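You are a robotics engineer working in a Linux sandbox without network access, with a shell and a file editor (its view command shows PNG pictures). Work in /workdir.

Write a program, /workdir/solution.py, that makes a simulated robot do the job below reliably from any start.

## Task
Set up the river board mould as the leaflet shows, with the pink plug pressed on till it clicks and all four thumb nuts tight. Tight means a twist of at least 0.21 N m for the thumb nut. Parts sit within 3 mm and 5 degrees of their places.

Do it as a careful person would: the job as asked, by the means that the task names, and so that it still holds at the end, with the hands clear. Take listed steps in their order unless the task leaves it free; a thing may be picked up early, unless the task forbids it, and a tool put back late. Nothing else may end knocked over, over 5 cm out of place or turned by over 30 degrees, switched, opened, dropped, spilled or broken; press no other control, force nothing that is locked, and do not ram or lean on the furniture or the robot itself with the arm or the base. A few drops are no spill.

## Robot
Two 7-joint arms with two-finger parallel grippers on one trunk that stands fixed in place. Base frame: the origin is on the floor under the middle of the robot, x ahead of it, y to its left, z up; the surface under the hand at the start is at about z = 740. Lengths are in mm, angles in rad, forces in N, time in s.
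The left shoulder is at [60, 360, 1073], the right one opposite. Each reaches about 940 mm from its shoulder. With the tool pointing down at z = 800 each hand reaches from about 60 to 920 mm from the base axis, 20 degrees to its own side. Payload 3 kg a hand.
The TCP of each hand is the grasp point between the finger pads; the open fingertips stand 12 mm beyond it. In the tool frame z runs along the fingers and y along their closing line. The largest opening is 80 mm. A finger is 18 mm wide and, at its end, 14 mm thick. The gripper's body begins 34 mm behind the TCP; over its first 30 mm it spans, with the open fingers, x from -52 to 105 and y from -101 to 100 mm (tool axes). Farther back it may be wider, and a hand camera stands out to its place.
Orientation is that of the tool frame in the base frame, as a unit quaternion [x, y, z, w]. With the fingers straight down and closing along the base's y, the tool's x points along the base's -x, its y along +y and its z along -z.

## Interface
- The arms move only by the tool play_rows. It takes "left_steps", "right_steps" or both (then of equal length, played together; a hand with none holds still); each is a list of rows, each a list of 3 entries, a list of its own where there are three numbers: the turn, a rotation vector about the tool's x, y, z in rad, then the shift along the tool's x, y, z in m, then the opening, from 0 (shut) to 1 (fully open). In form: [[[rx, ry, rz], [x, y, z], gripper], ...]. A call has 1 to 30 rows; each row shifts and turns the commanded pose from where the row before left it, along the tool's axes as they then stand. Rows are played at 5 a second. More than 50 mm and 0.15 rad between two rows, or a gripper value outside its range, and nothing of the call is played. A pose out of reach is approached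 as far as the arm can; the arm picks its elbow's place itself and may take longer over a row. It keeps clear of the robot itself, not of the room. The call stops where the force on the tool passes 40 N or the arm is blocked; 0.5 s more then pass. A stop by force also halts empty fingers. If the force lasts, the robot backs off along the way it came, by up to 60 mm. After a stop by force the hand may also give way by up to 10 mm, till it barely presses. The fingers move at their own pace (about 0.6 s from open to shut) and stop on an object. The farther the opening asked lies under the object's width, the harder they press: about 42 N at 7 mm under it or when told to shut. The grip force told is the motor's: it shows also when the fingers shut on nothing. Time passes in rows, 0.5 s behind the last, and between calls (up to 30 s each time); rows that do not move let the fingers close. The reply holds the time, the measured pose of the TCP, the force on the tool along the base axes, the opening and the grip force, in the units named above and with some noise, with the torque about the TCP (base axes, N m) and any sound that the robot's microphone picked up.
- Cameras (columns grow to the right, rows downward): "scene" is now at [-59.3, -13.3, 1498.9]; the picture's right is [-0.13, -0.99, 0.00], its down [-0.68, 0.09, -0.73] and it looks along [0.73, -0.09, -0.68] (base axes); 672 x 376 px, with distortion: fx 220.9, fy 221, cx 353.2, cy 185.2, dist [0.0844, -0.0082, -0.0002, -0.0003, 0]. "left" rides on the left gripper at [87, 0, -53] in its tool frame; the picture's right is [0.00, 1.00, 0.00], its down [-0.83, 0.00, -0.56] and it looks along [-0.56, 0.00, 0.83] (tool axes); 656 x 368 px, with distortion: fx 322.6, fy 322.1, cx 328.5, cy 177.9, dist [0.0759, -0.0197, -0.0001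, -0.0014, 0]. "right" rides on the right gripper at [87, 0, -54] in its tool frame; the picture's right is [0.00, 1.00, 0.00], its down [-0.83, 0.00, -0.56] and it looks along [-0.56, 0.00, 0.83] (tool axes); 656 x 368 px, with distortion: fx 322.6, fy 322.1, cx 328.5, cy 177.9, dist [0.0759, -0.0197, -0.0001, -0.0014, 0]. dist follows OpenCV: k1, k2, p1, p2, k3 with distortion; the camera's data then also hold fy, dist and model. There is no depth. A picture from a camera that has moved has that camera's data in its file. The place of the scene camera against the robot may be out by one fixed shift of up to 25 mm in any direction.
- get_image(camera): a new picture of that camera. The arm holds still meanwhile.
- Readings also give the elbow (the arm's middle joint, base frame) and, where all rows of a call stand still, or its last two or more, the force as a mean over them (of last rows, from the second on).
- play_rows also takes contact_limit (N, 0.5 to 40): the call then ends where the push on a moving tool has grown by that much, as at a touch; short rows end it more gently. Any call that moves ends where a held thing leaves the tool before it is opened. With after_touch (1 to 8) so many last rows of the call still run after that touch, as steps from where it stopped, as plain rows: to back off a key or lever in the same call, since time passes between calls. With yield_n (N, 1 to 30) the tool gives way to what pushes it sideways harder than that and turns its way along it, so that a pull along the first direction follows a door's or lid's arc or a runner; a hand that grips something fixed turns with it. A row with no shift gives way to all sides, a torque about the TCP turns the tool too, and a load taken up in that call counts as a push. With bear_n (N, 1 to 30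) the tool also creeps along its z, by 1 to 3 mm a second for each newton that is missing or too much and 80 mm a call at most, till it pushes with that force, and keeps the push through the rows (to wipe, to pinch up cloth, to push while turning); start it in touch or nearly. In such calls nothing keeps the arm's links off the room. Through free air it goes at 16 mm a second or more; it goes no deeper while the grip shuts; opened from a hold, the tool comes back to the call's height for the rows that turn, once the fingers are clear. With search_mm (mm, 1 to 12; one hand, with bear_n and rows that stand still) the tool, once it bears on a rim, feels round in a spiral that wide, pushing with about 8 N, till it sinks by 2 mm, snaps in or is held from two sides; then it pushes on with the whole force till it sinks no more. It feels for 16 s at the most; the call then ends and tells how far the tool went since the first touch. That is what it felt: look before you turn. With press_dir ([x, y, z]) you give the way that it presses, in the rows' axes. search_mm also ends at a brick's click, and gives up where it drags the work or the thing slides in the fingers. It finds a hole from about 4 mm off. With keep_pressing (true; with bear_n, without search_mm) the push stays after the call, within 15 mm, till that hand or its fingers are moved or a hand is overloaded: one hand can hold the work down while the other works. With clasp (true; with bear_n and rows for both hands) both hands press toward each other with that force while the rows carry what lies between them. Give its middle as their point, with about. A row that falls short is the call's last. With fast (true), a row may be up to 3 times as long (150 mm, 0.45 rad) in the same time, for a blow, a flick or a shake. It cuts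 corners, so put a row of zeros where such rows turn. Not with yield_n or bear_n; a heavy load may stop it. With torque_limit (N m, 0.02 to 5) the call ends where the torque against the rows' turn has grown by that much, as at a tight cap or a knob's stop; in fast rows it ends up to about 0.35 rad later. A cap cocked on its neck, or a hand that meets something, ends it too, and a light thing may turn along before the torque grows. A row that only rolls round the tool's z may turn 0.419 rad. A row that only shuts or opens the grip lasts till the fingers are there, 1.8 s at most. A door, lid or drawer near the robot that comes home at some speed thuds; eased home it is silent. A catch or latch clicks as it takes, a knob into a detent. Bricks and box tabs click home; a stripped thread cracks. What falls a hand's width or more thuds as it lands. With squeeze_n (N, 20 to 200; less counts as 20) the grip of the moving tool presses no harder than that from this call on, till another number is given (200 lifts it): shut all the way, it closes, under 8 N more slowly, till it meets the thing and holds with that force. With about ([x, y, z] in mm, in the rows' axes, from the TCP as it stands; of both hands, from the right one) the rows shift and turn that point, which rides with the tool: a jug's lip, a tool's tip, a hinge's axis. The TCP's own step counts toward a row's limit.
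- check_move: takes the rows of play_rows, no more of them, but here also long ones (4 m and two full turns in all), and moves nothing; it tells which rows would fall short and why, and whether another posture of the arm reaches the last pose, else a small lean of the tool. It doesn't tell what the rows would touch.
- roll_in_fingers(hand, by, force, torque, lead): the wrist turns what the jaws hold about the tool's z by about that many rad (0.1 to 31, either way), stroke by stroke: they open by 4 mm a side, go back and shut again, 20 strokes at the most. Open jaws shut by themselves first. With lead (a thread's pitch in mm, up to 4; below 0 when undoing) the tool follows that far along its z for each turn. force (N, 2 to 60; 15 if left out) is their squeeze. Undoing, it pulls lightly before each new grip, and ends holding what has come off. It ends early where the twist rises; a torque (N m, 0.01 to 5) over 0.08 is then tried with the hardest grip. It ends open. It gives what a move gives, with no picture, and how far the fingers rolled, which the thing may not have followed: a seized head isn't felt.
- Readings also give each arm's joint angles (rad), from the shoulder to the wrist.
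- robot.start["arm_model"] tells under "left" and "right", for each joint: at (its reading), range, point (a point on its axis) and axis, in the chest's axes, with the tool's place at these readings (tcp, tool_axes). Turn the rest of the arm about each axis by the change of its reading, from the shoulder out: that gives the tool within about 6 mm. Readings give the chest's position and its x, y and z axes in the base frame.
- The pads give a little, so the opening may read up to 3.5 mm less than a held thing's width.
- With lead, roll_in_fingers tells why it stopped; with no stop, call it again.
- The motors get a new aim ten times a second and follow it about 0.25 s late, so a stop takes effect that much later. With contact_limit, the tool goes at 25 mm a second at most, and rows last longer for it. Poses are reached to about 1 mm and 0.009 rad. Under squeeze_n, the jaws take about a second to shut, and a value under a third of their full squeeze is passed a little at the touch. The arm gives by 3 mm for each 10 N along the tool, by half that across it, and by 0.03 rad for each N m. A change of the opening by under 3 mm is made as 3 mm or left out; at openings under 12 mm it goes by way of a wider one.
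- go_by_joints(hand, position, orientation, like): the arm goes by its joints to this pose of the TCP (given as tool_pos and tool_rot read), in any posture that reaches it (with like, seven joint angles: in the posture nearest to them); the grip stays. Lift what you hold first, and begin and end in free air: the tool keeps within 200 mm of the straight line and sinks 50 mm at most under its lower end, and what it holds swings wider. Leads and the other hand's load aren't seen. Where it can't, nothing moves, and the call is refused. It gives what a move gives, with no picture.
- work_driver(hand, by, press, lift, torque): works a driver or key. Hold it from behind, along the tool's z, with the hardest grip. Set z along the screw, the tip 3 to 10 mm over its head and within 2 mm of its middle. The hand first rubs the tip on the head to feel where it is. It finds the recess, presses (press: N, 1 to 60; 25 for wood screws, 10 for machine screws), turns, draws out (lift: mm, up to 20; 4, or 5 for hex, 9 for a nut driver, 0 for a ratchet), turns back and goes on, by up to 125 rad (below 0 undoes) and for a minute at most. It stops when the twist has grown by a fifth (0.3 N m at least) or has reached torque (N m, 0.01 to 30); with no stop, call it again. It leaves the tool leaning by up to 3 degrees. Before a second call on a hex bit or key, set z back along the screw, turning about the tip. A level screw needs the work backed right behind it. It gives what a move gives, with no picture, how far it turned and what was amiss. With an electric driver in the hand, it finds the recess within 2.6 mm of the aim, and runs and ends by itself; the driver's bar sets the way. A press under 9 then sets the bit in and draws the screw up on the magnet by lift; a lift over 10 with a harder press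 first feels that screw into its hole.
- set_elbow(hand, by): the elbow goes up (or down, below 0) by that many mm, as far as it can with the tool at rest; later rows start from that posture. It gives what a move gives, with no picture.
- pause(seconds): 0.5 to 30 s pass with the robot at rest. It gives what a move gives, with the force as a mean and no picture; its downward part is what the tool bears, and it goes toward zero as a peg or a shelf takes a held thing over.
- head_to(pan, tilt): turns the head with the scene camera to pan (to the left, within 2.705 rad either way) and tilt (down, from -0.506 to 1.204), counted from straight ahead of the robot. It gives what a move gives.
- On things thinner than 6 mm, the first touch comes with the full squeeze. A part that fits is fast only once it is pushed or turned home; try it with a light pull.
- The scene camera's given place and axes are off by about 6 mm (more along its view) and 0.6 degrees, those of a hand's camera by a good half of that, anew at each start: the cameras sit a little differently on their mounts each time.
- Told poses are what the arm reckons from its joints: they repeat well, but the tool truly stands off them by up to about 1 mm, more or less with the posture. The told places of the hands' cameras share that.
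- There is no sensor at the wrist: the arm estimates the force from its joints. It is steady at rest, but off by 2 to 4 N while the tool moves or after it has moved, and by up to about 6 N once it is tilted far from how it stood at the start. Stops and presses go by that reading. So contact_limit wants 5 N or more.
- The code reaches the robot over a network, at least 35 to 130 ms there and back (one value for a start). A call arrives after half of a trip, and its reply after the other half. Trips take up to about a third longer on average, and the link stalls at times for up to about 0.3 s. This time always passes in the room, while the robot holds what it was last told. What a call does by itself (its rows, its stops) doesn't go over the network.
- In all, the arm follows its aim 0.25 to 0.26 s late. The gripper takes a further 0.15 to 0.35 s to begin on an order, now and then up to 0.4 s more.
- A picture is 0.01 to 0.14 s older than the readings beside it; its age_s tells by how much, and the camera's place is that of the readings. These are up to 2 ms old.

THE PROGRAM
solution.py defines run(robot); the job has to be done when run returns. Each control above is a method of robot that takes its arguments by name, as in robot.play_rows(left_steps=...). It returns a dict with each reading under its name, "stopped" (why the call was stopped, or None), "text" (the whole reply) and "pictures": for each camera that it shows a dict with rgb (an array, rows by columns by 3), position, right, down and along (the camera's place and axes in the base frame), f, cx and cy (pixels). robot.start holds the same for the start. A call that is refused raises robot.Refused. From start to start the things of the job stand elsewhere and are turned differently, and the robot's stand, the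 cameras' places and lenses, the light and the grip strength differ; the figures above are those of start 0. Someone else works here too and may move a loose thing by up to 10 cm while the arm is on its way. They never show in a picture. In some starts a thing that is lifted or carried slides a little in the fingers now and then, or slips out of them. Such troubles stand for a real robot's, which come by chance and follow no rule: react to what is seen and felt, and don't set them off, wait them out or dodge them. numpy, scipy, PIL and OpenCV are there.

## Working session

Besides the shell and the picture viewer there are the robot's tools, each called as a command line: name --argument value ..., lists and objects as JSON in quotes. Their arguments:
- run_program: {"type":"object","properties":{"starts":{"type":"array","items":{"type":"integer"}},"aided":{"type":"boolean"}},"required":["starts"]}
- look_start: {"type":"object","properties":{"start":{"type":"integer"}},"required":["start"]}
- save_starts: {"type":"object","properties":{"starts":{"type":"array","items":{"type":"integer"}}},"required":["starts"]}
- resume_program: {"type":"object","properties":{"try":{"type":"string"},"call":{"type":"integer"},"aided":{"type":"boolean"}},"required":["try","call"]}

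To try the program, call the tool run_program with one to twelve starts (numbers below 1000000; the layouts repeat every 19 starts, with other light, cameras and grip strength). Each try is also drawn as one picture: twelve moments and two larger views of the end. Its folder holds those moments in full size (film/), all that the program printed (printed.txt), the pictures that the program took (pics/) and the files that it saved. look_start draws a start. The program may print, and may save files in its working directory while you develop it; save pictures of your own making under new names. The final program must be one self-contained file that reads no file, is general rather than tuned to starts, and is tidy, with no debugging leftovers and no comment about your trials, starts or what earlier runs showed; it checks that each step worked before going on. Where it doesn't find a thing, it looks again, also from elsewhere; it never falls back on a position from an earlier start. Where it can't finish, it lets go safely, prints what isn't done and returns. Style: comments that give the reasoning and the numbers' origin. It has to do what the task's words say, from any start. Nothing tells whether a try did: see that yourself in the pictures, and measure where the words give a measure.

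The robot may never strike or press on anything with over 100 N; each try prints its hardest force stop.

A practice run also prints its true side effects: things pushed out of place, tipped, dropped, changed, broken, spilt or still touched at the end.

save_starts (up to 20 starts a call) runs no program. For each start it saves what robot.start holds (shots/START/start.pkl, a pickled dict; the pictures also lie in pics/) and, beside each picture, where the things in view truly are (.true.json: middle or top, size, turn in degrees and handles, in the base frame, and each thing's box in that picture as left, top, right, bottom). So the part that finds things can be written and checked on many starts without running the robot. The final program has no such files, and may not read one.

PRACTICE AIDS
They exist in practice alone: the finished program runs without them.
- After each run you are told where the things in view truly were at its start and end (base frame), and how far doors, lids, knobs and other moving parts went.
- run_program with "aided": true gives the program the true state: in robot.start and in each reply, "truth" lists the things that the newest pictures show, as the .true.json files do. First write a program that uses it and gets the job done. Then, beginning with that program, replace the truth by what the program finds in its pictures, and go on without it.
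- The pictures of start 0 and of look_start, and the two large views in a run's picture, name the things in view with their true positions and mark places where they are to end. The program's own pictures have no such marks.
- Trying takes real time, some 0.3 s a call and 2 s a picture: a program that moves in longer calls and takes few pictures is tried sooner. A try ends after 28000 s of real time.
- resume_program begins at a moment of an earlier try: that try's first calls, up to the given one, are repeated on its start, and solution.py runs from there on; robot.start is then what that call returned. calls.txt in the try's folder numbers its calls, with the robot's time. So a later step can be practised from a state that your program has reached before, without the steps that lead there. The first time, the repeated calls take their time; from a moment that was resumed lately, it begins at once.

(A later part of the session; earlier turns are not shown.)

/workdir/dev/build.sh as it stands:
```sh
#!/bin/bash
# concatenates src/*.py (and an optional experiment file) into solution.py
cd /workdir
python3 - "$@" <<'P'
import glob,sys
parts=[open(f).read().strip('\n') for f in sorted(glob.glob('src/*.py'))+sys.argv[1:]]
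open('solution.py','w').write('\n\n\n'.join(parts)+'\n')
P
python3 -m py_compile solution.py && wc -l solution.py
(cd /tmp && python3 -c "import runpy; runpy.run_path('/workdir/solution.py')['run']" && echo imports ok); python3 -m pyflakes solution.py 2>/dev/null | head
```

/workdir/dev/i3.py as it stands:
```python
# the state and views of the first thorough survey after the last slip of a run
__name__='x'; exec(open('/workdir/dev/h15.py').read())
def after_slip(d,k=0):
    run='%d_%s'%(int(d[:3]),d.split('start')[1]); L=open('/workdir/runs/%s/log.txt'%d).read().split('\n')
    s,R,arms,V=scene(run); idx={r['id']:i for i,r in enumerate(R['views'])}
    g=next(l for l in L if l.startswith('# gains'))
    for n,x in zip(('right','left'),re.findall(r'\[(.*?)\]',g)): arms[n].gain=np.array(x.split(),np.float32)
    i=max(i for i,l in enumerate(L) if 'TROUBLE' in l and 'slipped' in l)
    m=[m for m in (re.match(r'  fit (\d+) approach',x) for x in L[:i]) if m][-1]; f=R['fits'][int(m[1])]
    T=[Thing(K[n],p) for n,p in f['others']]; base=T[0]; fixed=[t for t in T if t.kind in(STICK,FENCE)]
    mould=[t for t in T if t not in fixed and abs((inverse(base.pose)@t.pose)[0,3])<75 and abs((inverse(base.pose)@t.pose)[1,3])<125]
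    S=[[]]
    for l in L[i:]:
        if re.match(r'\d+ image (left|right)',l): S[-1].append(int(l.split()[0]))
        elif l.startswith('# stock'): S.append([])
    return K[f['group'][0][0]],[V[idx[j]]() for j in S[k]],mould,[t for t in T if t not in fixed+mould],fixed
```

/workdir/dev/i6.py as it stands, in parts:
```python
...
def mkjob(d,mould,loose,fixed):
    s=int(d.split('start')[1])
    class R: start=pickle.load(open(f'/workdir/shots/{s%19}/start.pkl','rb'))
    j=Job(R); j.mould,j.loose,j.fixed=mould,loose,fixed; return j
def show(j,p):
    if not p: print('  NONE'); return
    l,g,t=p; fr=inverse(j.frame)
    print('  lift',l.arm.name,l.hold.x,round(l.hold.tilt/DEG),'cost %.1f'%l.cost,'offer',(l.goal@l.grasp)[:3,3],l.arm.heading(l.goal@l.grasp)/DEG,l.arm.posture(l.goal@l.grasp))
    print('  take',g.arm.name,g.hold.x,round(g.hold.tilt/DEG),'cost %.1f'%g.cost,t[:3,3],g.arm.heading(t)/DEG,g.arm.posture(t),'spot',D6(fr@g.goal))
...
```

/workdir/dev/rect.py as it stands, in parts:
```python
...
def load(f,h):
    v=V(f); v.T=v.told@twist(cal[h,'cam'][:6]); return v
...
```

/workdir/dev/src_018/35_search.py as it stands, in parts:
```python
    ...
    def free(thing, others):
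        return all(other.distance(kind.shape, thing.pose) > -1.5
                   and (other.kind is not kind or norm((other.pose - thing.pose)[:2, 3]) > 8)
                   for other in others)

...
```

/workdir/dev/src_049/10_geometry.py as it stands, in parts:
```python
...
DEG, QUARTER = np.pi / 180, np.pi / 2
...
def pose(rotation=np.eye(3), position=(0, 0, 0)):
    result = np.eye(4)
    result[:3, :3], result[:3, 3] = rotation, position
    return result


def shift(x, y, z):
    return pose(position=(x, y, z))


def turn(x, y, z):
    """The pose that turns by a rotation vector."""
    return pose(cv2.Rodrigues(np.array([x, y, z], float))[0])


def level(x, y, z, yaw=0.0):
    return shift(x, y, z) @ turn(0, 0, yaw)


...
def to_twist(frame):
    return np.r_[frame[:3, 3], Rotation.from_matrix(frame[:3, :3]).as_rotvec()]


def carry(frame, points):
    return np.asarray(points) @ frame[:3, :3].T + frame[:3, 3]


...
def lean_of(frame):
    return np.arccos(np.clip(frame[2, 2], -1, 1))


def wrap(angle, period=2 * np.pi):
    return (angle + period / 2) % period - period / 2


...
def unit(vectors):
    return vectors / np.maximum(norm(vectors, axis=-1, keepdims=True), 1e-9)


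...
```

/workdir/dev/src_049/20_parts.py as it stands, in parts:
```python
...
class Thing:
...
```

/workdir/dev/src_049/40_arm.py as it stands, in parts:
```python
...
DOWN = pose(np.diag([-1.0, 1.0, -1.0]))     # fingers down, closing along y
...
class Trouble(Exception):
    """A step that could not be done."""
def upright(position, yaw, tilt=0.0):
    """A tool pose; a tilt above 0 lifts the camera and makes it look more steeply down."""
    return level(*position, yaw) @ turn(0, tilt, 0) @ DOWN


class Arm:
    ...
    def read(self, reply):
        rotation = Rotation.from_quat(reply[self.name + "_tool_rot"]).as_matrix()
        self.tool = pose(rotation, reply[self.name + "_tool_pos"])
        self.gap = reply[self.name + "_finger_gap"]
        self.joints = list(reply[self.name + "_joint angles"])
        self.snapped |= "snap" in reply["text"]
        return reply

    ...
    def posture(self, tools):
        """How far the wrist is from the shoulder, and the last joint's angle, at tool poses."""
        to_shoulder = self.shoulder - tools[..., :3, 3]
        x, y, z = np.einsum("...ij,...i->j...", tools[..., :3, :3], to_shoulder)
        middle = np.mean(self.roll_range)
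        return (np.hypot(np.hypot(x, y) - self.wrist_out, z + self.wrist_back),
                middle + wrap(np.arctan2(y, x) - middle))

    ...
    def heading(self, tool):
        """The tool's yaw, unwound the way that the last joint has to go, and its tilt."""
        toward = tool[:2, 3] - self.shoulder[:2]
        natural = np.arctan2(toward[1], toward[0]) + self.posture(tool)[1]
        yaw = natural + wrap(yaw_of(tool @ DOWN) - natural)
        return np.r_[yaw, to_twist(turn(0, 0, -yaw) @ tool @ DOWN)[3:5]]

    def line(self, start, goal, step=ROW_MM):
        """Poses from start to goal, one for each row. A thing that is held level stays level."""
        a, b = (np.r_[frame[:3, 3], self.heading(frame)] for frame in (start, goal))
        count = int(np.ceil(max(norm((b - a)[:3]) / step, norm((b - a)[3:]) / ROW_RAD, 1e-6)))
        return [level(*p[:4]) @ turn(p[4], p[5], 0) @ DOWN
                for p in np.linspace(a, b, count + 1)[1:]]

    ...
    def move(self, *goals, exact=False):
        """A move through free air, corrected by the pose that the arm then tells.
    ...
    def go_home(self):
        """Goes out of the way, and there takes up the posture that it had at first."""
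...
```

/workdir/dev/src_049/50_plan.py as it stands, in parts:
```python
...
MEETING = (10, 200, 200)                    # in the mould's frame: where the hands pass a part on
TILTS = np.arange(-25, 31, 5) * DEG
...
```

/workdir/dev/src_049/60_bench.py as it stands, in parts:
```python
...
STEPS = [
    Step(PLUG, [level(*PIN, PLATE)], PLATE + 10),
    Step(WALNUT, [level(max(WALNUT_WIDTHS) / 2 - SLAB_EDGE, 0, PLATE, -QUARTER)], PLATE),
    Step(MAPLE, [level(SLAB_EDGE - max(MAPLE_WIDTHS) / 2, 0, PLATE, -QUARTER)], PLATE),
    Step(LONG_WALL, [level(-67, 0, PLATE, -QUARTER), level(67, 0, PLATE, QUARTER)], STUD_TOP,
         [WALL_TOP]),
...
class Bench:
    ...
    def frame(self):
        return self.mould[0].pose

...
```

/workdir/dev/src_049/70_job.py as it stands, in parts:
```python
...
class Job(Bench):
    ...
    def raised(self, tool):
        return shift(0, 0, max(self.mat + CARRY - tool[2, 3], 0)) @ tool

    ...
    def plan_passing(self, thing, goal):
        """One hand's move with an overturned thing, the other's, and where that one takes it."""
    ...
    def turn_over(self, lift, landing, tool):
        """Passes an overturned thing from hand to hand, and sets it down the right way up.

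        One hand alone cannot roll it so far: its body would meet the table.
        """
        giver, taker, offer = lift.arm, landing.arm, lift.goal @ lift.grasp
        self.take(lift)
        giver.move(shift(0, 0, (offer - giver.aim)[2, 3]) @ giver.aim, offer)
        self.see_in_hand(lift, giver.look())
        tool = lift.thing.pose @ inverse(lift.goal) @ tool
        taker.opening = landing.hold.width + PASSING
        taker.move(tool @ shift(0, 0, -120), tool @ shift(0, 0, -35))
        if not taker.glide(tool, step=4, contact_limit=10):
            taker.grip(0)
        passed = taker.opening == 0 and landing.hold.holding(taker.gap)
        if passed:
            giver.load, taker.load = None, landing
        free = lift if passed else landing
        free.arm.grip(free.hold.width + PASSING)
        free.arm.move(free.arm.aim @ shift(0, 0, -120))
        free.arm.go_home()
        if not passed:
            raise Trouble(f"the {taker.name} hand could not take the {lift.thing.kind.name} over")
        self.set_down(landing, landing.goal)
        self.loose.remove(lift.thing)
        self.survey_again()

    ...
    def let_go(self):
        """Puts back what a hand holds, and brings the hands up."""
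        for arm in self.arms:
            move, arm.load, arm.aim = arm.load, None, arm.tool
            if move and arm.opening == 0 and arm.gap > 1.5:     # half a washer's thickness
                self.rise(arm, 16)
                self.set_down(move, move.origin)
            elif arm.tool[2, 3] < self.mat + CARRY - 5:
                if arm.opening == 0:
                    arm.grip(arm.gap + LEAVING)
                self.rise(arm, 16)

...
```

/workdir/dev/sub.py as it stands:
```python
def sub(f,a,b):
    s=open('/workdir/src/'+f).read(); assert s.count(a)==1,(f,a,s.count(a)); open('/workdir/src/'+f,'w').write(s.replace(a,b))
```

```bash
cd /workdir; cut -c1-260 runs/050_start88/log.txt | grep -n -A22 "==== PASS" | head -70; cut -c1-400 runs/050_start88/calls.txt | sed -n 205,216p; cat dev/log.py
```

```text
35:# ==== PASS maple slab 180.0 [ 41.37 -40.88  20.64  -0.     0.   -79.32] right -10 0.0 20 0.0 [-50. 260.   0.   0.   0. 180.]
36-33 play {right: 16} t 382.6 [ 744.7 -150.   886.8] F [ 0.3 -1.7 -0.7] J [-0.1  0.8  0.5]  gap 45.7 0.0  
37-34 image right
38-  fit 0 approach maple slab 1 sup 0.98 [ 0.27 -0.71  0.33  0.   -0.01  0.17] 0.0s
39-35 play {right: 4} t 384.2 [ 744.5 -150.4  820.1] F [-0.2 -2.3 -0.9] J [-0.1  0.9  0.5]  gap 45.7 0.1  
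40-36 image right
41-  fit 1 approach maple slab 1 sup 0.98 [-0.08  0.35 -0.35 -0.   -0.   -0.14] 0.1s
42-37 play {right: 10, contact_limit: 10} t 387.1 [ 744.8 -150.5  792.1] F [-1.  -2.2  0.3] J [-0.1  1.   0.4]  gap 45.7 0.1  stops so far: 1, the hardest at 40 N
43-38 play {right: 3} t 388.7 [ 744.8 -150.6  792.2] F [-1.1 -2.4  0.7] J [-0.1  1.   0.4]  gap 36.3 35.0  
44-39 play {right: 10} t 390.3 [ 744.6 -150.1  834.9] F [ 0.  -0.7 -1. ] J [-0.1  0.9  0.5]  gap 0.0 25.4 stopped in row 6 (right hand): the held thing left the tool; the commanded pose is now the measured one stops so far: 1, the hardest at 40 N
45-# TROUBLE take the part slipped out of the right hand
46-40 play {right: 3} t 391.9 [ 744.5 -150.1  834.7] F [ 0.3 -0.8 -0.9] J [-0.1  0.9  0.5]  gap 6.0 0.0  
47-41 play {right: 6} t 393.8 [ 744.4 -150.2  887.2] F [-0.8 -0.4 -1.2] J [-0.1  0.8  0.5]  gap 6.0 0.1  
48-42 play {right: 14} t 397.2 [ 741.  -396.2  976.7] F [-0.3 -2.  -1.4] J [-0.2  0.6  0.2]  gap 79.9 0.1  
49-43 image right
50-44 play {right: 15} t 401.0 [ 804.  -447.6  976.7] F [-0.5 -1.7 -2.7] J [-0.3  0.7  0.4]  gap 79.9 0.1  
51-45 image right
52-46 play {right: 13} t 404.4 [ 765.7 -243.5  981.7] F [ 0.3 -1.6 -2.6] J [-0.5  0.6  0.7]  gap 79.9 0.0  
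53-47 image right
54-48 play {right: 28} t 410.7 [ 439.3 -450.2 1033.4] F [-0.9 -0.9 -1.7] J [-0.6 -0.5  0.4]  gap 79.9 0.0  
55-49 go_b {hand: right, position: [440.1, -450.1, 1033.0], like: [0.1, 0.11, 0.05, 2.0, -0.01, 1.03, 0.15], orientation: [0.0, 1.0, 0.0, 0.0]} t 411.7 [ 439.6 -450.2 1033.3] F [-1.2 -1.5 -1.7] J [-0.5 -0.5  0.3]  gap 79.9 0.1  stops so far: 1, the hardest at 40 
56-50 play {left: 13} t 414.9 [708.4 156.6 974.1] F [-0.4  1.5 -1.7] J [0.2 0.6 0.1]  gap 80.0 0.1  
57-51 image left
--
65:# ==== PASS maple slab 180.0 [ 40.67 -39.29  20.55  -0.01  -0.02 -80.13] right -10 0.0 25 0.0 [-50. 260.   0.   0.   0. 180.]
66-57 play {right: 16} t 456.9 [ 744.6 -147.2  887.7] F [-0.2 -1.4 -1.1] J [-0.1  0.8  0.5]  gap 45.9 0.0  
67-58 image right
68-  fit 2 approach maple slab 1 sup 1.00 [ 1.   -0.14  0.59  0.   -0.01  0.04] 0.1s
69-59 play {right: 4} t 458.5 [ 744.4 -147.7  821.2] F [-0.3 -1.3 -2.3] J [-0.   0.9  0.4]  gap 45.9 0.0  
70-60 image right
71-  fit 3 approach maple slab 1 sup 0.95 [-0.3  -0.28 -0.42 -0.    0.   -0.06] 0.1s
72-61 play {right: 10, contact_limit: 10} t 461.4 [ 744.4 -147.8  792.2] F [ 0.  -1.3 -0.5] J [-0.   0.9  0.4]  gap 45.9 0.0  stops so far: 1, the hardest at 40 N
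73-62 play {right: 3} t 463.0 [ 744.5 -147.7  792.4] F [ 0.  -1.4 -0.3] J [-0.   0.9  0.4]  gap 36.1 34.9  
74-63 play {right: 10} t 465.7 [ 744.4 -148.   887.1] F [ 0.1 -1.1 -2.2] J [-0.1  0.8  0.5]  gap 36.0 35.0  
75-64 image right
76-  fit 4 <genexpr> maple slab 1 sup 0.98 [-0.04  0.02  0.13 -0.02 -0.06  0.39] 0.0s
77-  fit 5 <genexpr> maple slab 1 sup 0.98 [-0.42 -0.01  0.32  0.02  0.07  0.43] 0.0s
78-# held [ 1.08  0.03  0.68 -0.02 -0.03  0.39] sup 0.98 0.98
79-65 play {right: 24} t 468.5 [734.9 -93.4 955.7] F [-0.6 -1.8 -1.5] J [0.2 1.2 0.4] REACH gap 36.0 35.5  
80-66 play {right: 16} t 469.4 [733.8 -93.3 955.1] F [-0.5 -1.9 -1.2] J [0.2 1.2 0.4] REACH gap 36.0 35.2  
81-67 play {right: 16} t 470.4 [732.2 -91.8 954.6] F [ 0.  -2.  -1.6] J [0.2 1.2 0.4] REACH gap 36.0 35.4  
82-68 play {right: 16} t 471.3 [731.8 -91.  955. ] F [-0.4 -1.7 -1.7] J [0.2 1.2 0.4] REACH gap 36.0 35.3  
83-69 play {right: 16} t 472.1 [729.6 -89.7 954.8] F [ 0.2 -1.8 -1.9] J [0.2 1.2 0.4] REACH gap 36.0 35.4  
84-# TROUBLE turn_over the right hand did not get where it should: None
85-70 play {right: 5} t 473.9 [728.3 -91.3 970.5] F [ 0.  -0.9 -1.5] J [0.2 1.1 0.4]  gap 36.0 34.6  
86-71 play {right: 12} t 476.9 [ 744.6 -148.6  804.3] F [-0.1 -1.9 -3.2] J [0.1 0.9 0.3]  gap 36.0 34.9  
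87-72 play {right: 9, contact_limit: 8} t 479.4 [ 745.  -148.6  792.6] F [ 0.7 -2.8  0.3] J [0.1 0.9 0.3]  gap 36.0 35.2  stops so far: 1, the hardest at 40 N
--
106:# ==== PASS maple slab 180.0 [ 43.69 -40.89  20.81   0.01   0.01 -80.12] right -10 0.0 25 0.0 [-50. 260.   0.   0.   0. 180.]
107-89 play {right: 16} t 542.3 [ 747.3 -149.9  887.2] F [-0.1 -0.8 -0.3] J [0.1 0.8 0.3]  gap 46.0 0.0  
108-90 image right
109-  fit 6 approach maple slab 1 sup 0.99 [ 0.22 -0.24  0.37 -0.   -0.01 -0.03] 0.1s
110-91 play {right: 4} t 544.0 [ 747.3 -150.2  821. ] F [-0.6 -1.8 -0.8] J [0.1 0.9 0.3]  gap 46.0 0.1  
111-92 image right
112-  fit 7 approach maple slab 1 sup 0.96 [-0.57 -0.21 -0.54 -0.    0.   -0.01] 0.1s
113-93 play {right: 10, contact_limit: 10} t 546.8 [ 747.  -149.2  791.7] F [-0.3 -3.  -0.7] J [0.1 0.9 0.3]  gap 46.0 0.2  stops so far: 1, the hardest at 40 N
114-94 play {right: 3} t 548.4 [ 747.  -149.3  791.8] F [-0.6 -3.1 -0.5] J [0.1 0.9 0.3]  gap 36.2 35.2  
115-95 play {right: 10} t 551.2 [ 746.9 -148.8  887.7] F [-0.1 -2.  -1.8] J [0.1 0.8 0.3]  gap 36.2 34.6  
116-96 image right
117-  fit 8 <genexpr> maple slab 1 sup 1.00 [-0.04  0.05  0.18 -0.04 -0.07  0.16] 0.0s
118-  fit 9 <genexpr> maple slab 1 sup 1.00 [-0.33  0.03  0.38  0.01  0.1   0.19] 0.0s
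119-# held [-0.1   0.05  0.2  -0.04 -0.17  0.16] sup 1.00 1.00
120-97 play {right: 24} t 554.0 [736.8 -95.2 955.2] F [ 0.  -1.7 -0.7] J [0.2 1.2 0.3] REACH gap 36.2 35.4  
121-98 play {right: 16} t 555.0 [736.  -94.5 955.1] F [ 0.  -1.3 -1.3] J [0.2 1.2 0.3] REACH gap 36.2 35.1  
122-99 play {right: 16} t 555.9 [734.5 -93.8 954.4] F [-0.3 -1.3 -1.6] J [0.2 1.2 0.3] REACH gap 36.2 35.1  
123-100 play {right: 16} t 556.9 [734.2 -92.9 954.5] F [-0.1 -0.6 -1.5] J [0.2 1.2 0.3] REACH gap 36.2 35.1  
124-101 play {right: 16} t 557.7 [732.6 -91.6 954. ] F [-0.9 -1.1 -1.4] J [0.2 1.2 0.3] REACH gap 36.2 34.8  
125-# TROUBLE turn_over the right hand did not get where it should: None
126-102 play {right: 5} t 559.5 [730.6 -92.7 970.1] F [-0.4 -1.3 -0.7] J [0.2 1.2 0.3]  gap 36.2 34.8  
127-103 play {right: 12} t 560.8 [ 736.4 -104.3  953. ] F [-1.  -1.5 -0.8] J [0.3 1.4 0.3] REACH gap 36.2 35.5  
205 542.5 s get_image
206 544.0 s play_rows
207 544.1 s get_image
208 546.8 s play_rows
209 548.4 s play_rows
210 551.2 s play_rows
211 551.4 s get_image
212 554.0 s play_rows
213 555.0 s play_rows
214 555.9 s play_rows
215 556.9 s play_rows
216 557.7 s play_rows
# ---- development logging
import pickle, re, time, sys
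LOG=open('log.txt','w'); REC={'views':[],'fits':[]}; STATE={'n':0}
np.set_printoptions(precision=2,suppress=True,linewidth=220)
D6=lambda T:to_twist(T)/[1,1,1,DEG,DEG,DEG]
def note(*a):
    print('#',*[D6(x) if isinstance(x,np.ndarray) and x.shape==(4,4) else (round(x,2) if isinstance(x,float) else x) for x in a],file=LOG,flush=True)
class Logged:
    def __init__(s,r): s.r=r; s.start=r.start; s.Refused=r.Refused
    def __getattr__(s,name):
        f=getattr(s.r,name)
        def call(**k):
            STATE['n']+=1
            try: r=f(**k)
            except Exception as e:
                print(STATE['n'],name,'REFUSED',e,file=LOG,flush=True); raise
            STATE['last']=r
            if name=='roll_in_fingers' and not STATE.get('keys'): STATE['keys']=1; print('KEYS',list(r),file=LOG)
            if name=='get_image':
                print(STATE['n'],'image',k['camera'],file=LOG,flush=True); return r
            h='left' if 'left_steps' in k or k.get('hand')=='left' else 'right' if 'right_steps' in k or k.get('hand')=='right' else STATE.get('h','right')
            STATE['h']=h
            o={a:(len(b) if a.endswith('steps') else np.round(b,2).tolist() if isinstance(b,(list,float)) else b) for a,b in k.items()}
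            extra=[l for l in r['text'].split('\n') if not re.match(r'(t|left_.*?|right_.*?|chest .*?|head .*?|truth):|.* joints allow|stopped in row',l) and l.strip()]
            print(STATE['n'],name[:4],str(o).replace("'",'').replace('_steps',''),'t',r.get('t'),np.array(r[h+'_tool_pos']),'F',np.array(r[h+'_force']),'J',np.round(r[h+'_joint angles'][:3],1),'REACH' if 'out of reach' in r['text'] else '','gap',r[h+'_finger_gap'],r[h+'_grip_force'],(r['stopped'] or '').replace('the force on the tool changed by as much as was asked; the commanded pose now lies on the row\'s line, as far along as the tool got','TOUCH'),' | '.join(extra)[:600] if (r['stopped'] or name!='play_rows' or len(k)>1 or 'sound' in r['text'] or 'hear' in r['text']) else '',file=LOG,flush=True)
            return r
        return call
_vi=View.__init__
def _view(s,arm,p):
    _vi(s,arm,p); s.id=STATE['n']
    if not arm: return
    REC['views'].append(dict(id=s.id,arm=arm.name,tool=s.tool,gap=arm.gap,meta={k:v for k,v in p.items() if k!='rgb'},truth=STATE['last'].get('truth')))
View.__init__=_view
_fi=Fit.__init__
def _fit(s,group,views,others,spread,frame=None):
    t=time.time(); _fi(s,group,views,others,spread,frame)
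    STATE.setdefault('sups',[]).append(s.support)
    if STATE.get('quiet'): return
    pk=lambda L:[(x.kind.name,x.pose) for x in L]
    REC['fits'].append(dict(group=pk(group),others=pk([o for o in others if o not in group]),views=[(v.id,v.arm.mount,v.nudge) for v in views],spread=spread,frame=frame,motion=s.motion,by=sys._getframe(1).f_code.co_name))
    k=np.array([1,1,1,DEG,DEG,DEG])
    print('  fit',len(REC['fits'])-1,sys._getframe(1).f_code.co_name,group[0].kind.name,len(group),'sup %.2f'%s.support,s.twist/k,'%.1fs'%(time.time()-t),file=LOG,flush=True)
Fit.__init__=_fit
def dump(): pickle.dump(REC,open('rec.pkl','wb'))
def wrapm(cls,name,before=None,after=None,quiet=False):
    f=getattr(cls,name)
    def g(s,*a,**k):
        if before: before(s,*a,**k)
        q=STATE.get('quiet'); STATE['quiet']=q or quiet; t=time.time()
        try: r=f(s,*a,**k)
        except Trouble as e:
            if not getattr(e,'told',0): note('TROUBLE',name,e); e.told=1
            raise
        finally: STATE['quiet']=q
        STATE['dt']=time.time()-t
        if after: after(s,r,*a,**k)
        return r
    setattr(cls,name,g)
```

View /workdir/runs/050_start88/film.png

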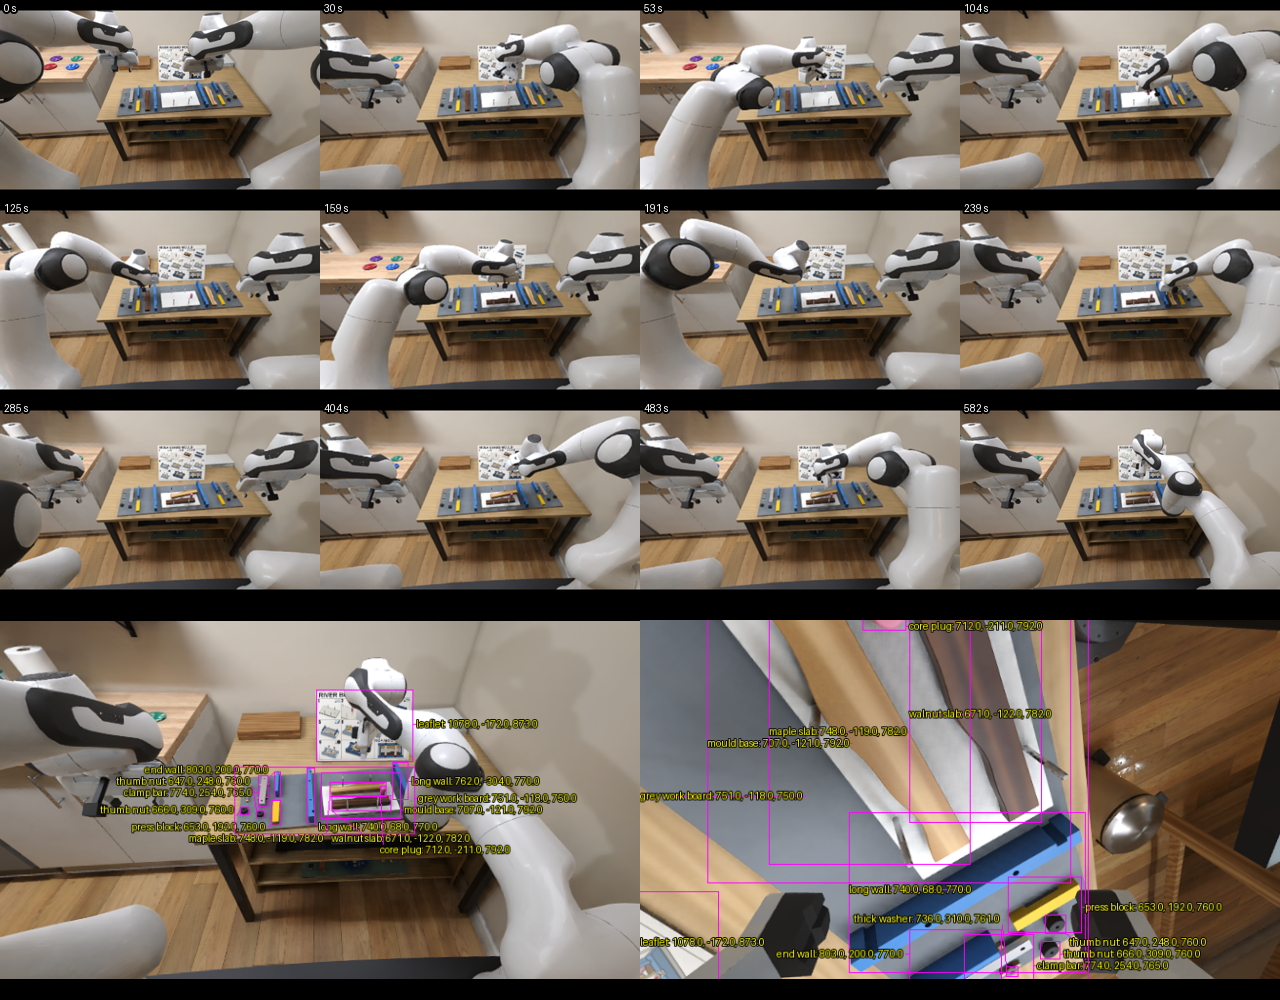

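```bash
cd /workdir; ls runs/050_start88 runs/050_start88/pics | head -40; python3 - <<'P'
import pickle,numpy as np
s=pickle.load(open('shots/12/start.pkl','rb'))
for h in('right','left'):
    m=s['arm_model'][h]
    print(h); 
    for k,v in m.items(): print(' ',k,np.round(np.array(v,float),3).tolist())
print(s['chest position'])
P
cat dev/i6.py; grep -h "PASS" -A12 runs/045*/log.txt | cut -c1-200 | head -30
```

```text
runs/050_start88:
calls.txt
film
film.png
log.txt
pics
printed.txt
rec.pkl
solution.py

runs/050_start88/pics:
142_right.json
142_right.png
145_right.json
145_right.png
147_right.json
147_right.png
149_right.json
149_right.png
153_left.json
153_left.png
155_left.json
155_left.png
157_left.json
157_left.png
163_right.json
163_right.png
165_right.json
165_right.png
167_right.json
167_right.png
172_left.json
172_left.png
174_left.json
174_left.png
176_left.json
176_left.png
181_right.json
181_right.png
183_right.json
right
  at [0.098, 0.108, 0.051, 2.0, -0.007, 1.034, 0.153]
  range [[-2.862, 2.862], [-1.728, 1.728], [-2.862, 2.862], [0.105, 3.037], [-2.862, 2.862], [-0.576, 3.124], [-3.648, 2.077]]
  point [[60.0, -360.0, 0.0], [60.0, -360.0, 0.0], [93.8, -356.7, 314.2], [174.9, -344.5, 305.3], [542.9, -288.6, 179.9], [542.9, -288.6, 179.9], [630.0, -275.4, 73.0]]
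  axis [[0.0, 0.0, 1.0], [-0.098, 0.995, 0.0], [0.107, 0.011, 0.994], [-0.148, 0.989, 0.005], [0.85, 0.13, -0.511], [-0.152, 0.988, -0.001], [0.001, -0.0, -1.0]]
  slides [0.0, 0.0, 0.0, 0.0, 0.0, 0.0, 0.0]
  tcp [630.0, -275.4, -27.0]
  tool_axes [[-1.0, 0.001, -0.001], [0.001, 1.0, -0.0], [0.001, -0.0, -1.0]]
left
  at [0.057, -0.31, 0.08, 2.327, 0.032, 1.119, 0.12]
  range [[-2.862, 2.862], [-1.728, 1.728], [-2.862, 2.862], [0.105, 3.037], [-2.862, 2.862], [-0.576, 3.124], [-3.648, 2.077]]
  point [[60.0, 360.0, 0.0], [60.0, 360.0, 0.0], [-36.1, 365.5, 301.0], [41.7, 354.5, 326.0], [420.5, 306.1, 234.3], [420.5, 306.1, 234.3], [508.3, 295.1, 127.7]]
  axis [[0.0, 0.0, -1.0], [0.057, 0.998, 0.0], [0.304, -0.017, -0.952], [0.132, 0.991, 0.024], [-0.895, 0.109, 0.433], [0.119, 0.993, -0.004], [-0.004, 0.005, 1.0]]
  slides [0.0, 0.0, 0.0, 0.0, 0.0, 0.0, 0.0]
  tcp [508.7, 294.6, 27.7]
  tool_axes [[-1.0, -0.001, -0.004], [-0.001, 1.0, -0.005], [0.004, -0.005, -1.0]]
[-0.2, 0.0, 1073.0]
exec(open('/workdir/dev/i3.py').read())
def mkjob(d,mould,loose,fixed):
    s=int(d.split('start')[1])
    class R: start=pickle.load(open(f'/workdir/shots/{s%19}/start.pkl','rb'))
    j=Job(R); j.mould,j.loose,j.fixed=mould,loose,fixed; return j
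def show(j,p):
    if not p: print('  NONE'); return
    l,g,t=p; fr=inverse(j.frame)
    print('  lift',l.arm.name,l.hold.x,round(l.hold.tilt/DEG),'cost %.1f'%l.cost,'offer',(l.goal@l.grasp)[:3,3],l.arm.heading(l.goal@l.grasp)/DEG,l.arm.posture(l.goal@l.grasp))
    print('  take',g.arm.name,g.hold.x,round(g.hold.tilt/DEG),'cost %.1f'%g.cost,t[:3,3],g.arm.heading(t)/DEG,g.arm.posture(t),'spot',D6(fr@g.goal))
if len(sys.argv)>1 and sys.argv[1]=='go':
  for d,st,fr in (('044_start78',1,level(45.4,207,0,0)),('044_start83',1,level(85.4,-282.7,0,164.5*DEG)),('044_start87',1,level(2.3,126.5,22.2,90*DEG)@turn(0,7.8*DEG,0)),('044_start88',1,level(42,-41,20.3,-79.3*DEG))):
    kind,views,mould,loose,fixed=after_slip(d,0); t=Thing(kind.stances[st],mould[0].pose@fr); j=mkjob(d,mould,loose+[t],fixed); t0=time.time()
    step=next(s for s in STEPS if s.kind is kind); pl=[p for p in step.places if not any(m.kind is kind and norm((inverse(j.frame)@m.pose-p)[:3,3])<10 for m in mould)]
    p=j.plan_passing(t,j.frame@pl[0]); print(d,'%.0fs'%(time.time()-t0)); show(j,p)
# ==== PASS end wall 90.0 [  86.23 -281.45    0.32   -0.      0.01  164.22] right -25 0.0 30 0.0 [-50. 260.   0.   0.   0.   0.]
40 play {left: 19} t 584.2 [ 438.   450.4 1033.1] F [ 0.7  0.1 -0.3] J [-0.3 -0.4  0.1]  gap 17.4 0.1  
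41 play {left: 3} t 585.4 [ 439.9  450.  1033.1] F [-0.9 -0.9  1.5] J [-0.3 -0.4  0.1]  gap 17.4 0.0  
42 play {right: 12} t 588.4 [ 784.4 -429.4  886.9] F [-0.9  0.7 -0.2] J [ 0.   0.8 -0.1]  gap 45.8 0.1  
43 image right
  fit 12 approach end wall 1 sup 1.00 [ 0.46 -0.01  0.03  0.    0.    0.11] 0.0s
44 play {right: 5} t 590.3 [ 784.  -429.8  794.6] F [-0.8 -1.2  0.2] J [-0.   0.9 -0.1]  gap 45.8 0.0  
45 image right
  fit 13 approach end wall 1 sup 0.98 [ 0.21 -0.11  0.14 -0.    0.   -0.08] 0.0s
46 play {right: 9, contact_limit: 10} t 592.9 [ 784.1 -429.9  767.1] F [ 0.7 -2.1  0.8] J [-0.   1.  -0.1]  gap 45.8 0.1  
47 play {right: 3} t 594.6 [ 784.1 -430.   767.2] F [ 0.8 -2.   0.9] J [-0.   1.  -0.1]  gap 35.3 31.2  
48 play {right: 12} t 597.6 [ 784.  -429.8  886.6] F [ 0.2 -0.8  0.8] J [ 0.   0.8 -0.1]  gap 35.3 31.3  
49 image right
```

```bash
cd /workdir; dev/build.sh >/dev/null; cat dev/i3.py | head -30; cat > dev/j1.py <<'P'
exec(open('/workdir/dev/i6.py').read())
def fk(m,chest,q):
    T=np.eye(4)
    for p,a,d in zip(m['point'],m['axis'],np.subtract(q,m['at'])):
        T=T@shift(*p)@turn(*unit(np.array(a,float))*d)@shift(*-np.array(p))
    return shift(*chest)@T@pose(np.array(m['tool_axes']).T,m['tcp'])
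def ik(m,chest,q,T,w=0.3):
    q=np.array(q,float); lo,hi=np.array(m['range']).T
    for _ in range(40):
        F=fk(m,chest,q); e=to_twist(inverse(F)@T)*[1,1,1,200,200,200]
        J=np.array([to_twist(inverse(F)@fk(m,chest,q+1e-4*d))*[1,1,1,200,200,200]/1e-4 for d in np.eye(7)]).T
        Ji=J.T@np.linalg.inv(J@J.T+25*np.eye(6)); N=np.eye(7)-np.linalg.pinv(J)@J
        q=np.clip(q+Ji@e+N@(np.array([0,0,-w*q[2],0,0,0,0])),lo,hi)
    return q,norm(to_twist(inverse(fk(m,chest,q))@T)*[1,1,1,200,200,200])
def follow(j,arm,*goals,q=None):
    st=j.robot.start; m=st['arm_model'][arm.name]; ch=st['chest position']; q=m['at'] if q is None else q
    a=fk(m,ch,q)
    for g in goals:
        for T in arm.line(a,g,50): q,e=ik(m,ch,q,T); print('    ',T[:3,3].round(),(arm.heading(T)/DEG).round(),q.round(2),'%.1f'%e,(np.array(arm.posture(T))/[1,DEG]).round())
        a=g; print()
    return q
if len(sys.argv)>1 and sys.argv[1]=='88':
    d,st,fr='044_start88',1,level(42,-41,20.3,-79.3*DEG)
    kind,views,mould,loose,fixed=after_slip(d,0); t=Thing(kind.stances[st],mould[0].pose@fr); j=mkjob(d,mould,loose+[t],fixed)
    step=next(s for s in STEPS if s.kind is kind)
    p=j.plan_passing(t,j.frame@step.places[0]); show(j,p); l,g,T=p
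    tk=j.raised(t.pose@l.grasp); of=l.goal@l.grasp
    follow(j,l.arm,tk,shift(0,0,(of-tk)[2,3])@tk,of)
    follow(j,g.arm,g.arm.home,T@shift(0,0,-120),T)
P
python3 dev/j1.py 88
```

```text
# the state and views of the first thorough survey after the last slip of a run
__name__='x'; exec(open('/workdir/dev/h15.py').read())
def after_slip(d,k=0):
    run='%d_%s'%(int(d[:3]),d.split('start')[1]); L=open('/workdir/runs/%s/log.txt'%d).read().split('\n')
    s,R,arms,V=scene(run); idx={r['id']:i for i,r in enumerate(R['views'])}
    g=next(l for l in L if l.startswith('# gains'))
    for n,x in zip(('right','left'),re.findall(r'\[(.*?)\]',g)): arms[n].gain=np.array(x.split(),np.float32)
    i=max(i for i,l in enumerate(L) if 'TROUBLE' in l and 'slipped' in l)
    m=[m for m in (re.match(r'  fit (\d+) approach',x) for x in L[:i]) if m][-1]; f=R['fits'][int(m[1])]
    T=[Thing(K[n],p) for n,p in f['others']]; base=T[0]; fixed=[t for t in T if t.kind in(STICK,FENCE)]
    mould=[t for t in T if t not in fixed and abs((inverse(base.pose)@t.pose)[0,3])<75 and abs((inverse(base.pose)@t.pose)[1,3])<125]
    S=[[]]
    for l in L[i:]:
        if re.match(r'\d+ image (left|right)',l): S[-1].append(int(l.split()[0]))
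        elif l.startswith('# stock'): S.append([])
    return K[f['group'][0][0]],[V[idx[j]]() for j in S[k]],mould,[t for t in T if t not in fixed+mould],fixed
  lift right -10 0 cost 0.5 offer [713.91  61.49 955.28] [ 0. 90.  0.] (np.float64(615.2506420339704), np.float64(0.17806528218671724))
  take left 20 0 cost 4.6 [683.91  81.49 953.34] [ -0. -90.  -0.] (np.float64(552.0660101065185), np.float64(-0.1894280782933575)) spot [-50. 260.   0.   0.   0. 180.]
     [ 637. -267. 1035.] [ 7. -0. -0.] [ 0.16  0.14  0.    1.98 -0.    1.02  0.04] 0.0 [525.  -2.]
     [ 645. -259. 1025.] [14. -0. -0.] [ 0.17  0.18  0.    1.96 -0.    1.   -0.07] 0.0 [530.   4.]
     [ 653. -250. 1014.] [21. -0. -0.] [ 0.18  0.22  0.    1.93 -0.    0.99 -0.18] 0.0 [536.  10.]
     [ 661. -242. 1004.] [28. -0. -0.] [ 0.19  0.26  0.    1.91 -0.    0.97 -0.29] 0.0 [542.  17.]
     [ 668. -233.  993.] [35. -0. -0.] [ 0.21  0.3   0.    1.88 -0.    0.96 -0.4 ] 0.0 [548.  23.]
     [ 676. -225.  982.] [42. -0. -0.] [ 0.22  0.34  0.    1.85 -0.    0.95 -0.51] 0.0 [555.  29.]
     [ 684. -216.  972.] [49. -0. -0.] [ 0.23  0.38  0.    1.82  0.    0.94 -0.62] 0.0 [562.  36.]
     [ 691. -208.  961.] [56. -0. -0.] [ 0.24  0.42  0.    1.79  0.    0.94 -0.73] 0.0 [569.  42.]
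     [ 699. -200.  951.] [63. -0. -0.] [ 0.25  0.46  0.    1.75  0.    0.93 -0.85] 0.0 [577.  48.]
     [ 707. -191.  940.] [69. -0. -0.] [ 0.26  0.5   0.    1.71  0.    0.93 -0.96] 0.0 [585.  55.]
     [ 714. -183.  929.] [76. -0. -0.] [ 0.26  0.54  0.    1.67  0.    0.93 -1.07] 0.0 [593.  61.]
     [ 722. -174.  919.] [83. -0. -0.] [ 0.27  0.59  0.    1.63  0.    0.93 -1.18] 0.0 [602.  68.]
     [ 730. -166.  908.] [90. -0. -0.] [ 0.28  0.63  0.    1.58  0.    0.93 -1.29] 0.0 [611.  74.]
     [ 737. -158.  898.] [97. -0. -0.] [ 0.29  0.68  0.    1.54  0.    0.93 -1.41] 0.0 [620.  81.]
     [ 745. -149.  887.] [104.   0.   0.] [ 0.3   0.72  0.    1.48 -0.    0.94 -1.52] 0.0 [629.  87.]

     [ 745. -149.  921.] [104.   0.   0.] [ 0.3   0.68  0.    1.47  0.    1.   -1.52] 0.0 [631.  87.]
     [ 745. -149.  955.] [104.   0.   0.] [ 0.3   0.64  0.    1.45  0.    1.06 -1.52] 0.0 [635.  87.]

     [ 743. -138.  955.] [99.  5.  0.] [ 0.31  0.7  -0.    1.32  0.01  1.2  -1.42] 0.0 [655.  81.]
     [ 742. -127.  955.] [93.  9. -0.] [ 0.32  0.77 -0.    1.18  0.04  1.35 -1.32] 0.0 [674.  75.]
     [ 740. -116.  955.] [88. 14. -0.] [ 0.32  0.86  0.    1.02  0.09  1.49 -1.23] 0.0 [692.  68.]
     [ 739. -105.  955.] [82. 19. -0.] [ 0.32  0.98  0.    0.82  0.14  1.65 -1.13] 0.0 [708.  62.]
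     [737. -94. 955.] [77. 24.  0.] [ 0.3   1.2   0.04  0.42  0.18  1.87 -1.  ] 2.5 [722.  55.]
     [735. -83. 955.] [71. 28.  0.] [ 0.27  1.22  0.09  0.38  0.22  1.94 -0.88] 16.8 [732.  48.]
     [734. -72. 955.] [66. 33. -0.] [ 0.21  1.03  0.17  0.79  0.24  1.76 -0.81] 30.4 [739.  42.]
     [732. -60. 955.] [60. 38.  0.] [ 0.25  1.36  0.21  0.21  0.28  2.02 -0.64] 29.3 [742.  35.]
     [730. -49. 955.] [55. 43. -0.] [ 0.16  1.17  0.33  0.61  0.27  1.83 -0.6 ] 27.6 [741.  29.]
     [729. -38. 955.] [49. 47.  0.] [ 0.22  1.34  0.19  0.24  0.53  2.   -0.45] 31.4 [737.  23.]
     [727. -27. 955.] [44. 52.  0.] [ 0.18  1.19  0.19  0.6   0.61  1.79 -0.47] 13.7 [729.  18.]
     [725. -16. 955.] [38. 57.  0.] [ 0.24  1.29  0.    0.45  0.9   1.82 -0.39] 0.0 [718.  14.]
     [724.  -5. 955.] [33. 62. -0.] [ 0.25  1.11 -0.    0.81  0.99  1.67 -0.46] 0.0 [705.  10.]
     [722.   6. 955.] [27. 66.  0.] [ 0.26  1.03  0.    0.98  1.1   1.58 -0.49] 0.0 [690.   8.]
     [720.  17. 955.] [22. 71. -0.] [ 0.27  0.97  0.    1.11  1.23  1.5  -0.53] 0.0 [674.   6.]
     [719.  28. 955.] [16. 76.  0.] [ 0.28  0.93  0.    1.23  1.36  1.44 -0.57] 0.0 [657.   5.]
     [717.  39. 955.] [11. 81. -0.] [ 0.3   0.9   0.    1.32  1.5   1.38 -0.63] 0.0 [641.   6.]
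     [716.  50. 955.] [ 5. 85. -0.] [ 0.32  0.87  0.    1.4   1.65  1.34 -0.7 ] 0.0 [627.   7.]
     [714.  61. 955.] [ 0. 90.  0.] [ 0.35  0.85  0.    1.47  1.81  1.32 -0.78] 0.0 [615.  10.]

     [ 491.  333. 1084.] [ 0. -0. -0.] [ 0.06 -0.36  0.    2.42  0.    1.08  0.06] 0.0 [407.   4.]
     [ 474.  372. 1067.] [ 0. -0. -0.] [-0.03 -0.4  -0.    2.5   0.    1.04 -0.03] 0.0 [383.  -2.]
     [ 457.  411. 1050.] [ 0. -0. -0.] [-0.13 -0.43 -0.    2.57  0.    1.   -0.13] 0.0 [362.  -7.]
     [ 440.  450. 1033.] [0. 0. 0.] [-0.23 -0.44 -0.    2.62 -0.    0.96 -0.23] 0.0 [345. -13.]

     [ 459.  431. 1027.] [-0. -7. -0.] [-0.22 -0.36 -0.    2.57  0.14  0.96 -0.3 ] 0.0 [360. -11.]
     [ 477.  412. 1021.] [ -0. -14.  -0.] [-0.21 -0.29 -0.    2.52  0.29  0.98 -0.37] 0.0 [374.  -9.]
     [ 496.  393. 1015.] [  0. -21.  -0.] [-0.2  -0.21 -0.    2.47  0.42  1.01 -0.45] 0.0 [388.  -7.]
     [ 515.  374. 1008.] [  0. -28.  -0.] [-0.19 -0.14 -0.    2.41  0.56  1.04 -0.52] 0.0 [401.  -5.]
     [ 534.  354. 1002.] [  0. -35.  -0.] [-0.18 -0.06 -0.    2.35  0.69  1.08 -0.58] 0.0 [414.  -4.]
     [552. 335. 996.] [  0. -42.  -0.] [-0.17  0.03 -0.    2.29  0.81  1.13 -0.65] 0.0 [427.  -4.]
     [571. 316. 990.] [  0. -48.  -0.] [-0.16  0.11  0.    2.23  0.92  1.19 -0.7 ] 0.0 [441.  -4.]
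     [590. 297. 984.] [ -0. -55.  -0.] [-0.16  0.2   0.    2.16  1.03  1.25 -0.75] 0.0 [456.  -4.]
     [609. 278. 978.] [ -0. -62.  -0.] [-0.15  0.29  0.    2.1   1.13  1.32 -0.79] 0.0 [472.  -5.]
     [628. 259. 972.] [ -0. -69.  -0.] [-0.14  0.38  0.    2.02  1.23  1.39 -0.83] 0.0 [489.  -6.]
     [646. 240. 966.] [ -0. -76.  -0.] [-0.12  0.48  0.    1.95  1.32  1.47 -0.86] 0.0 [507.  -7.]
     [665. 221. 959.] [ -0. -83.  -0.] [-0.11  0.58  0.    1.86  1.41  1.55 -0.88] 0.0 [528.  -9.]
     [684. 201. 953.] [ -0. -90.  -0.] [-0.09  0.68  0.    1.77  1.5   1.62 -0.89] 0.0 [550. -11.]

     [684. 161. 953.] [ -0. -90.  -0.] [-0.02  0.68  0.    1.78  1.56  1.58 -0.89] 0.0 [547. -11.]
     [684. 121. 953.] [ -0. -90.  -0.] [ 0.06  0.68  0.    1.78  1.61  1.54 -0.89] 0.0 [548. -11.]
     [684.  81. 953.] [ -0. -90.  -0.] [ 0.13  0.69  0.    1.76  1.67  1.49 -0.88] 0.0 [552. -11.]
```

```bash
cd /workdir; cat dev/sub.py; python3 - <<'P'
import sys; sys.path.insert(0,'dev')
from sub import sub
sub('70_job.py','''        One hand alone cannot roll it so far: its body would meet the table.
        """''','''        One hand alone cannot roll it so far: its body would meet the table. The hands come and
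        go by way of their homes: one that turned while it leant over would get out of reach.
        """''')
sub('70_job.py','''        giver.move(shift(0, 0, (offer - giver.aim)[2, 3]) @ giver.aim, offer)
''','''        giver.move(giver.home, offer)
''')
sub('70_job.py','''        free.arm.go_home()
        if not passed:
            raise Trouble(f"the {taker.name} hand could not take the {lift.thing.kind.name} over")
''','''        free.arm.go_home()
        if not passed:
            raise Trouble(f"the {taker.name} hand could not take the {lift.thing.kind.name} over")
        taker.go_home()
''')
sub('70_job.py','''            move, arm.load, arm.aim = arm.load, None, arm.tool
''','''            move, arm.load, arm.aim = arm.load, None, arm.tool
            if lean_of(arm.tool @ DOWN) > TILTS[-1] + 5 * DEG:  # it was passing a part on
                arm.go_home()
''')
P
dev/build.sh; cat > dev/j2.py <<'P'
exec(open('/workdir/dev/j1.py').read())
import json,glob
for s in range(19):
    class R: start=pickle.load(open(f'/workdir/shots/{s}/start.pkl','rb'))
    j=Job(R); tr=[t for f in glob.glob(f'/workdir/shots/{s}/pics/*.true.json') for t in (lambda x:x if isinstance(x,list) else x.get('things',x))(json.load(open(f)))]
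    b=next(t for t in tr if 'mould base' in str(t.get('name',t)))
    if s==0: print(b)
    mid=b.get('middle'); yaw=[v for k,v in b.items() if 'turn' in k][0]
    fr=level(mid[0],mid[1],752,wrap((yaw+90)*DEG,np.pi)); P=carry(fr,MEETING); out=[]
    for a in j.arms:
        for roll in(45,90):
            for tilt in(-15,0,15):
                T=shift(*P)@turn(-a.side*roll*DEG,0,0)@upright((0,0,0),0,tilt*DEG)
                out.append(max(a.posture(x)[0] for x in a.line(a.home,T)+a.line(a.home,T@shift(0,0,-120))))
    print(s,np.round(mid),round(yaw+90),P.round(),np.round(out).astype(int))
P
python3 dev/j2.py
```

```text
def sub(f,a,b):
    s=open('/workdir/src/'+f).read(); assert s.count(a)==1,(f,a,s.count(a)); open('/workdir/src/'+f,'w').write(s.replace(a,b))
2039 solution.py
imports ok
{'name': 'mould base', 'centre': [707.0, -113.0, 792.0], 'size': [280.0, 160.0, 81.0], 'yaw': -88.0, 'tilt': 0, 'foot_top_z': [752.0, 833.0], 'box': [325, 170, 389, 208]}Traceback (most recent call last):
  File "/workdir/dev/j2.py", line 8, in <module>
    mid=b.get('middle'); yaw=[v for k,v in b.items() if 'turn' in k][0]
                             ~~~~~~~~~~~~~~~~~~~~~~~~~~~~~~~~~~~~~~~^^^
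IndexError: list index out of range
```

```bash
cd /workdir; sed -i "s/mid=b.get('middle'); yaw=.*/mid=b['centre']; yaw=b['yaw']/" dev/j2.py; python3 dev/j2.py
```

```text
{'name': 'mould base', 'centre': [707.0, -113.0, 792.0], 'size': [280.0, 160.0, 81.0], 'yaw': -88.0, 'tilt': 0, 'foot_top_z': [752.0, 833.0], 'box': [325, 170, 389, 208]}
0 [ 707. -113.  792.] 2 [710.  87. 952.] [597 633 688 589 622 668 531 575 660 532 577 663]
1 [ 710. -176.  792.] -4 [734.  23. 952.] [590 629 696 584 622 685 573 614 689 570 611 683]
2 [ 703. -154.  792.] -1 [716.  46. 952.] [583 621 684 577 612 669 549 591 669 547 589 666]
3 [ 708. -159.  792.] -3 [728.  40. 952.] [592 630 694 585 622 680 562 604 681 560 602 678]
4 [ 730. -166.  792.] 2 [733.  34. 952.] [594 632 697 587 625 684 568 610 687 566 608 682]
5 [ 714. -136.  792.] -2 [731.  64. 952.] [604 641 702 597 632 685 557 601 682 557 600 681]
6 [ 732. -133.  792.] -2 [749.  67. 952.] [622 659 720 614 650 703 574 618 700 574 618 699]
7 [ 722. -154.  792.] 0 [732.  46. 952.] [597 635 698 591 627 684 563 606 684 562 604 681]
8 [ 728. -125.  792.] 1 [735.  75. 952.] [613 649 708 605 639 690 557 602 685 558 602 686]
9 [ 719. -124.  792.] 0 [729.  76. 952.] [608 645 703 600 635 685 552 596 679 552 597 680]
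10 [ 692. -154.  792.] -2 [709.  46. 952.] [577 614 676 570 606 662 542 584 662 540 582 659]
11 [ 716. -136.  792.] -4 [740.  63. 952.] [612 649 710 605 640 694 566 610 691 566 610 690]
12 [ 706. -121.  792.] 3 [706.  79. 952.] [590 625 681 581 615 663 528 573 656 529 574 658]
13 [ 709. -176.  792.] -1 [722.  24. 952.] [580 619 685 574 612 673 562 603 678 559 600 672]
14 [ 712. -151.  792.] -2 [729.  49. 952.] [596 634 696 589 625 682 560 603 681 558 601 679]
15 [ 741. -147.  792.] 0 [751.  53. 952.] [618 656 719 611 647 704 580 623 703 579 622 701]
16 [ 718. -155.  792.] -3 [738.  44. 952.] [603 641 705 596 633 691 570 613 691 568 611 688]
17 [ 700. -145.  792.] 1 [707.  55. 952.] [579 616 676 572 606 660 536 579 659 535 578 657]
18 [ 698. -147.  792.] 0 [708.  53. 952.] [579 616 677 572 607 662 538 581 660 537 580 658]
```

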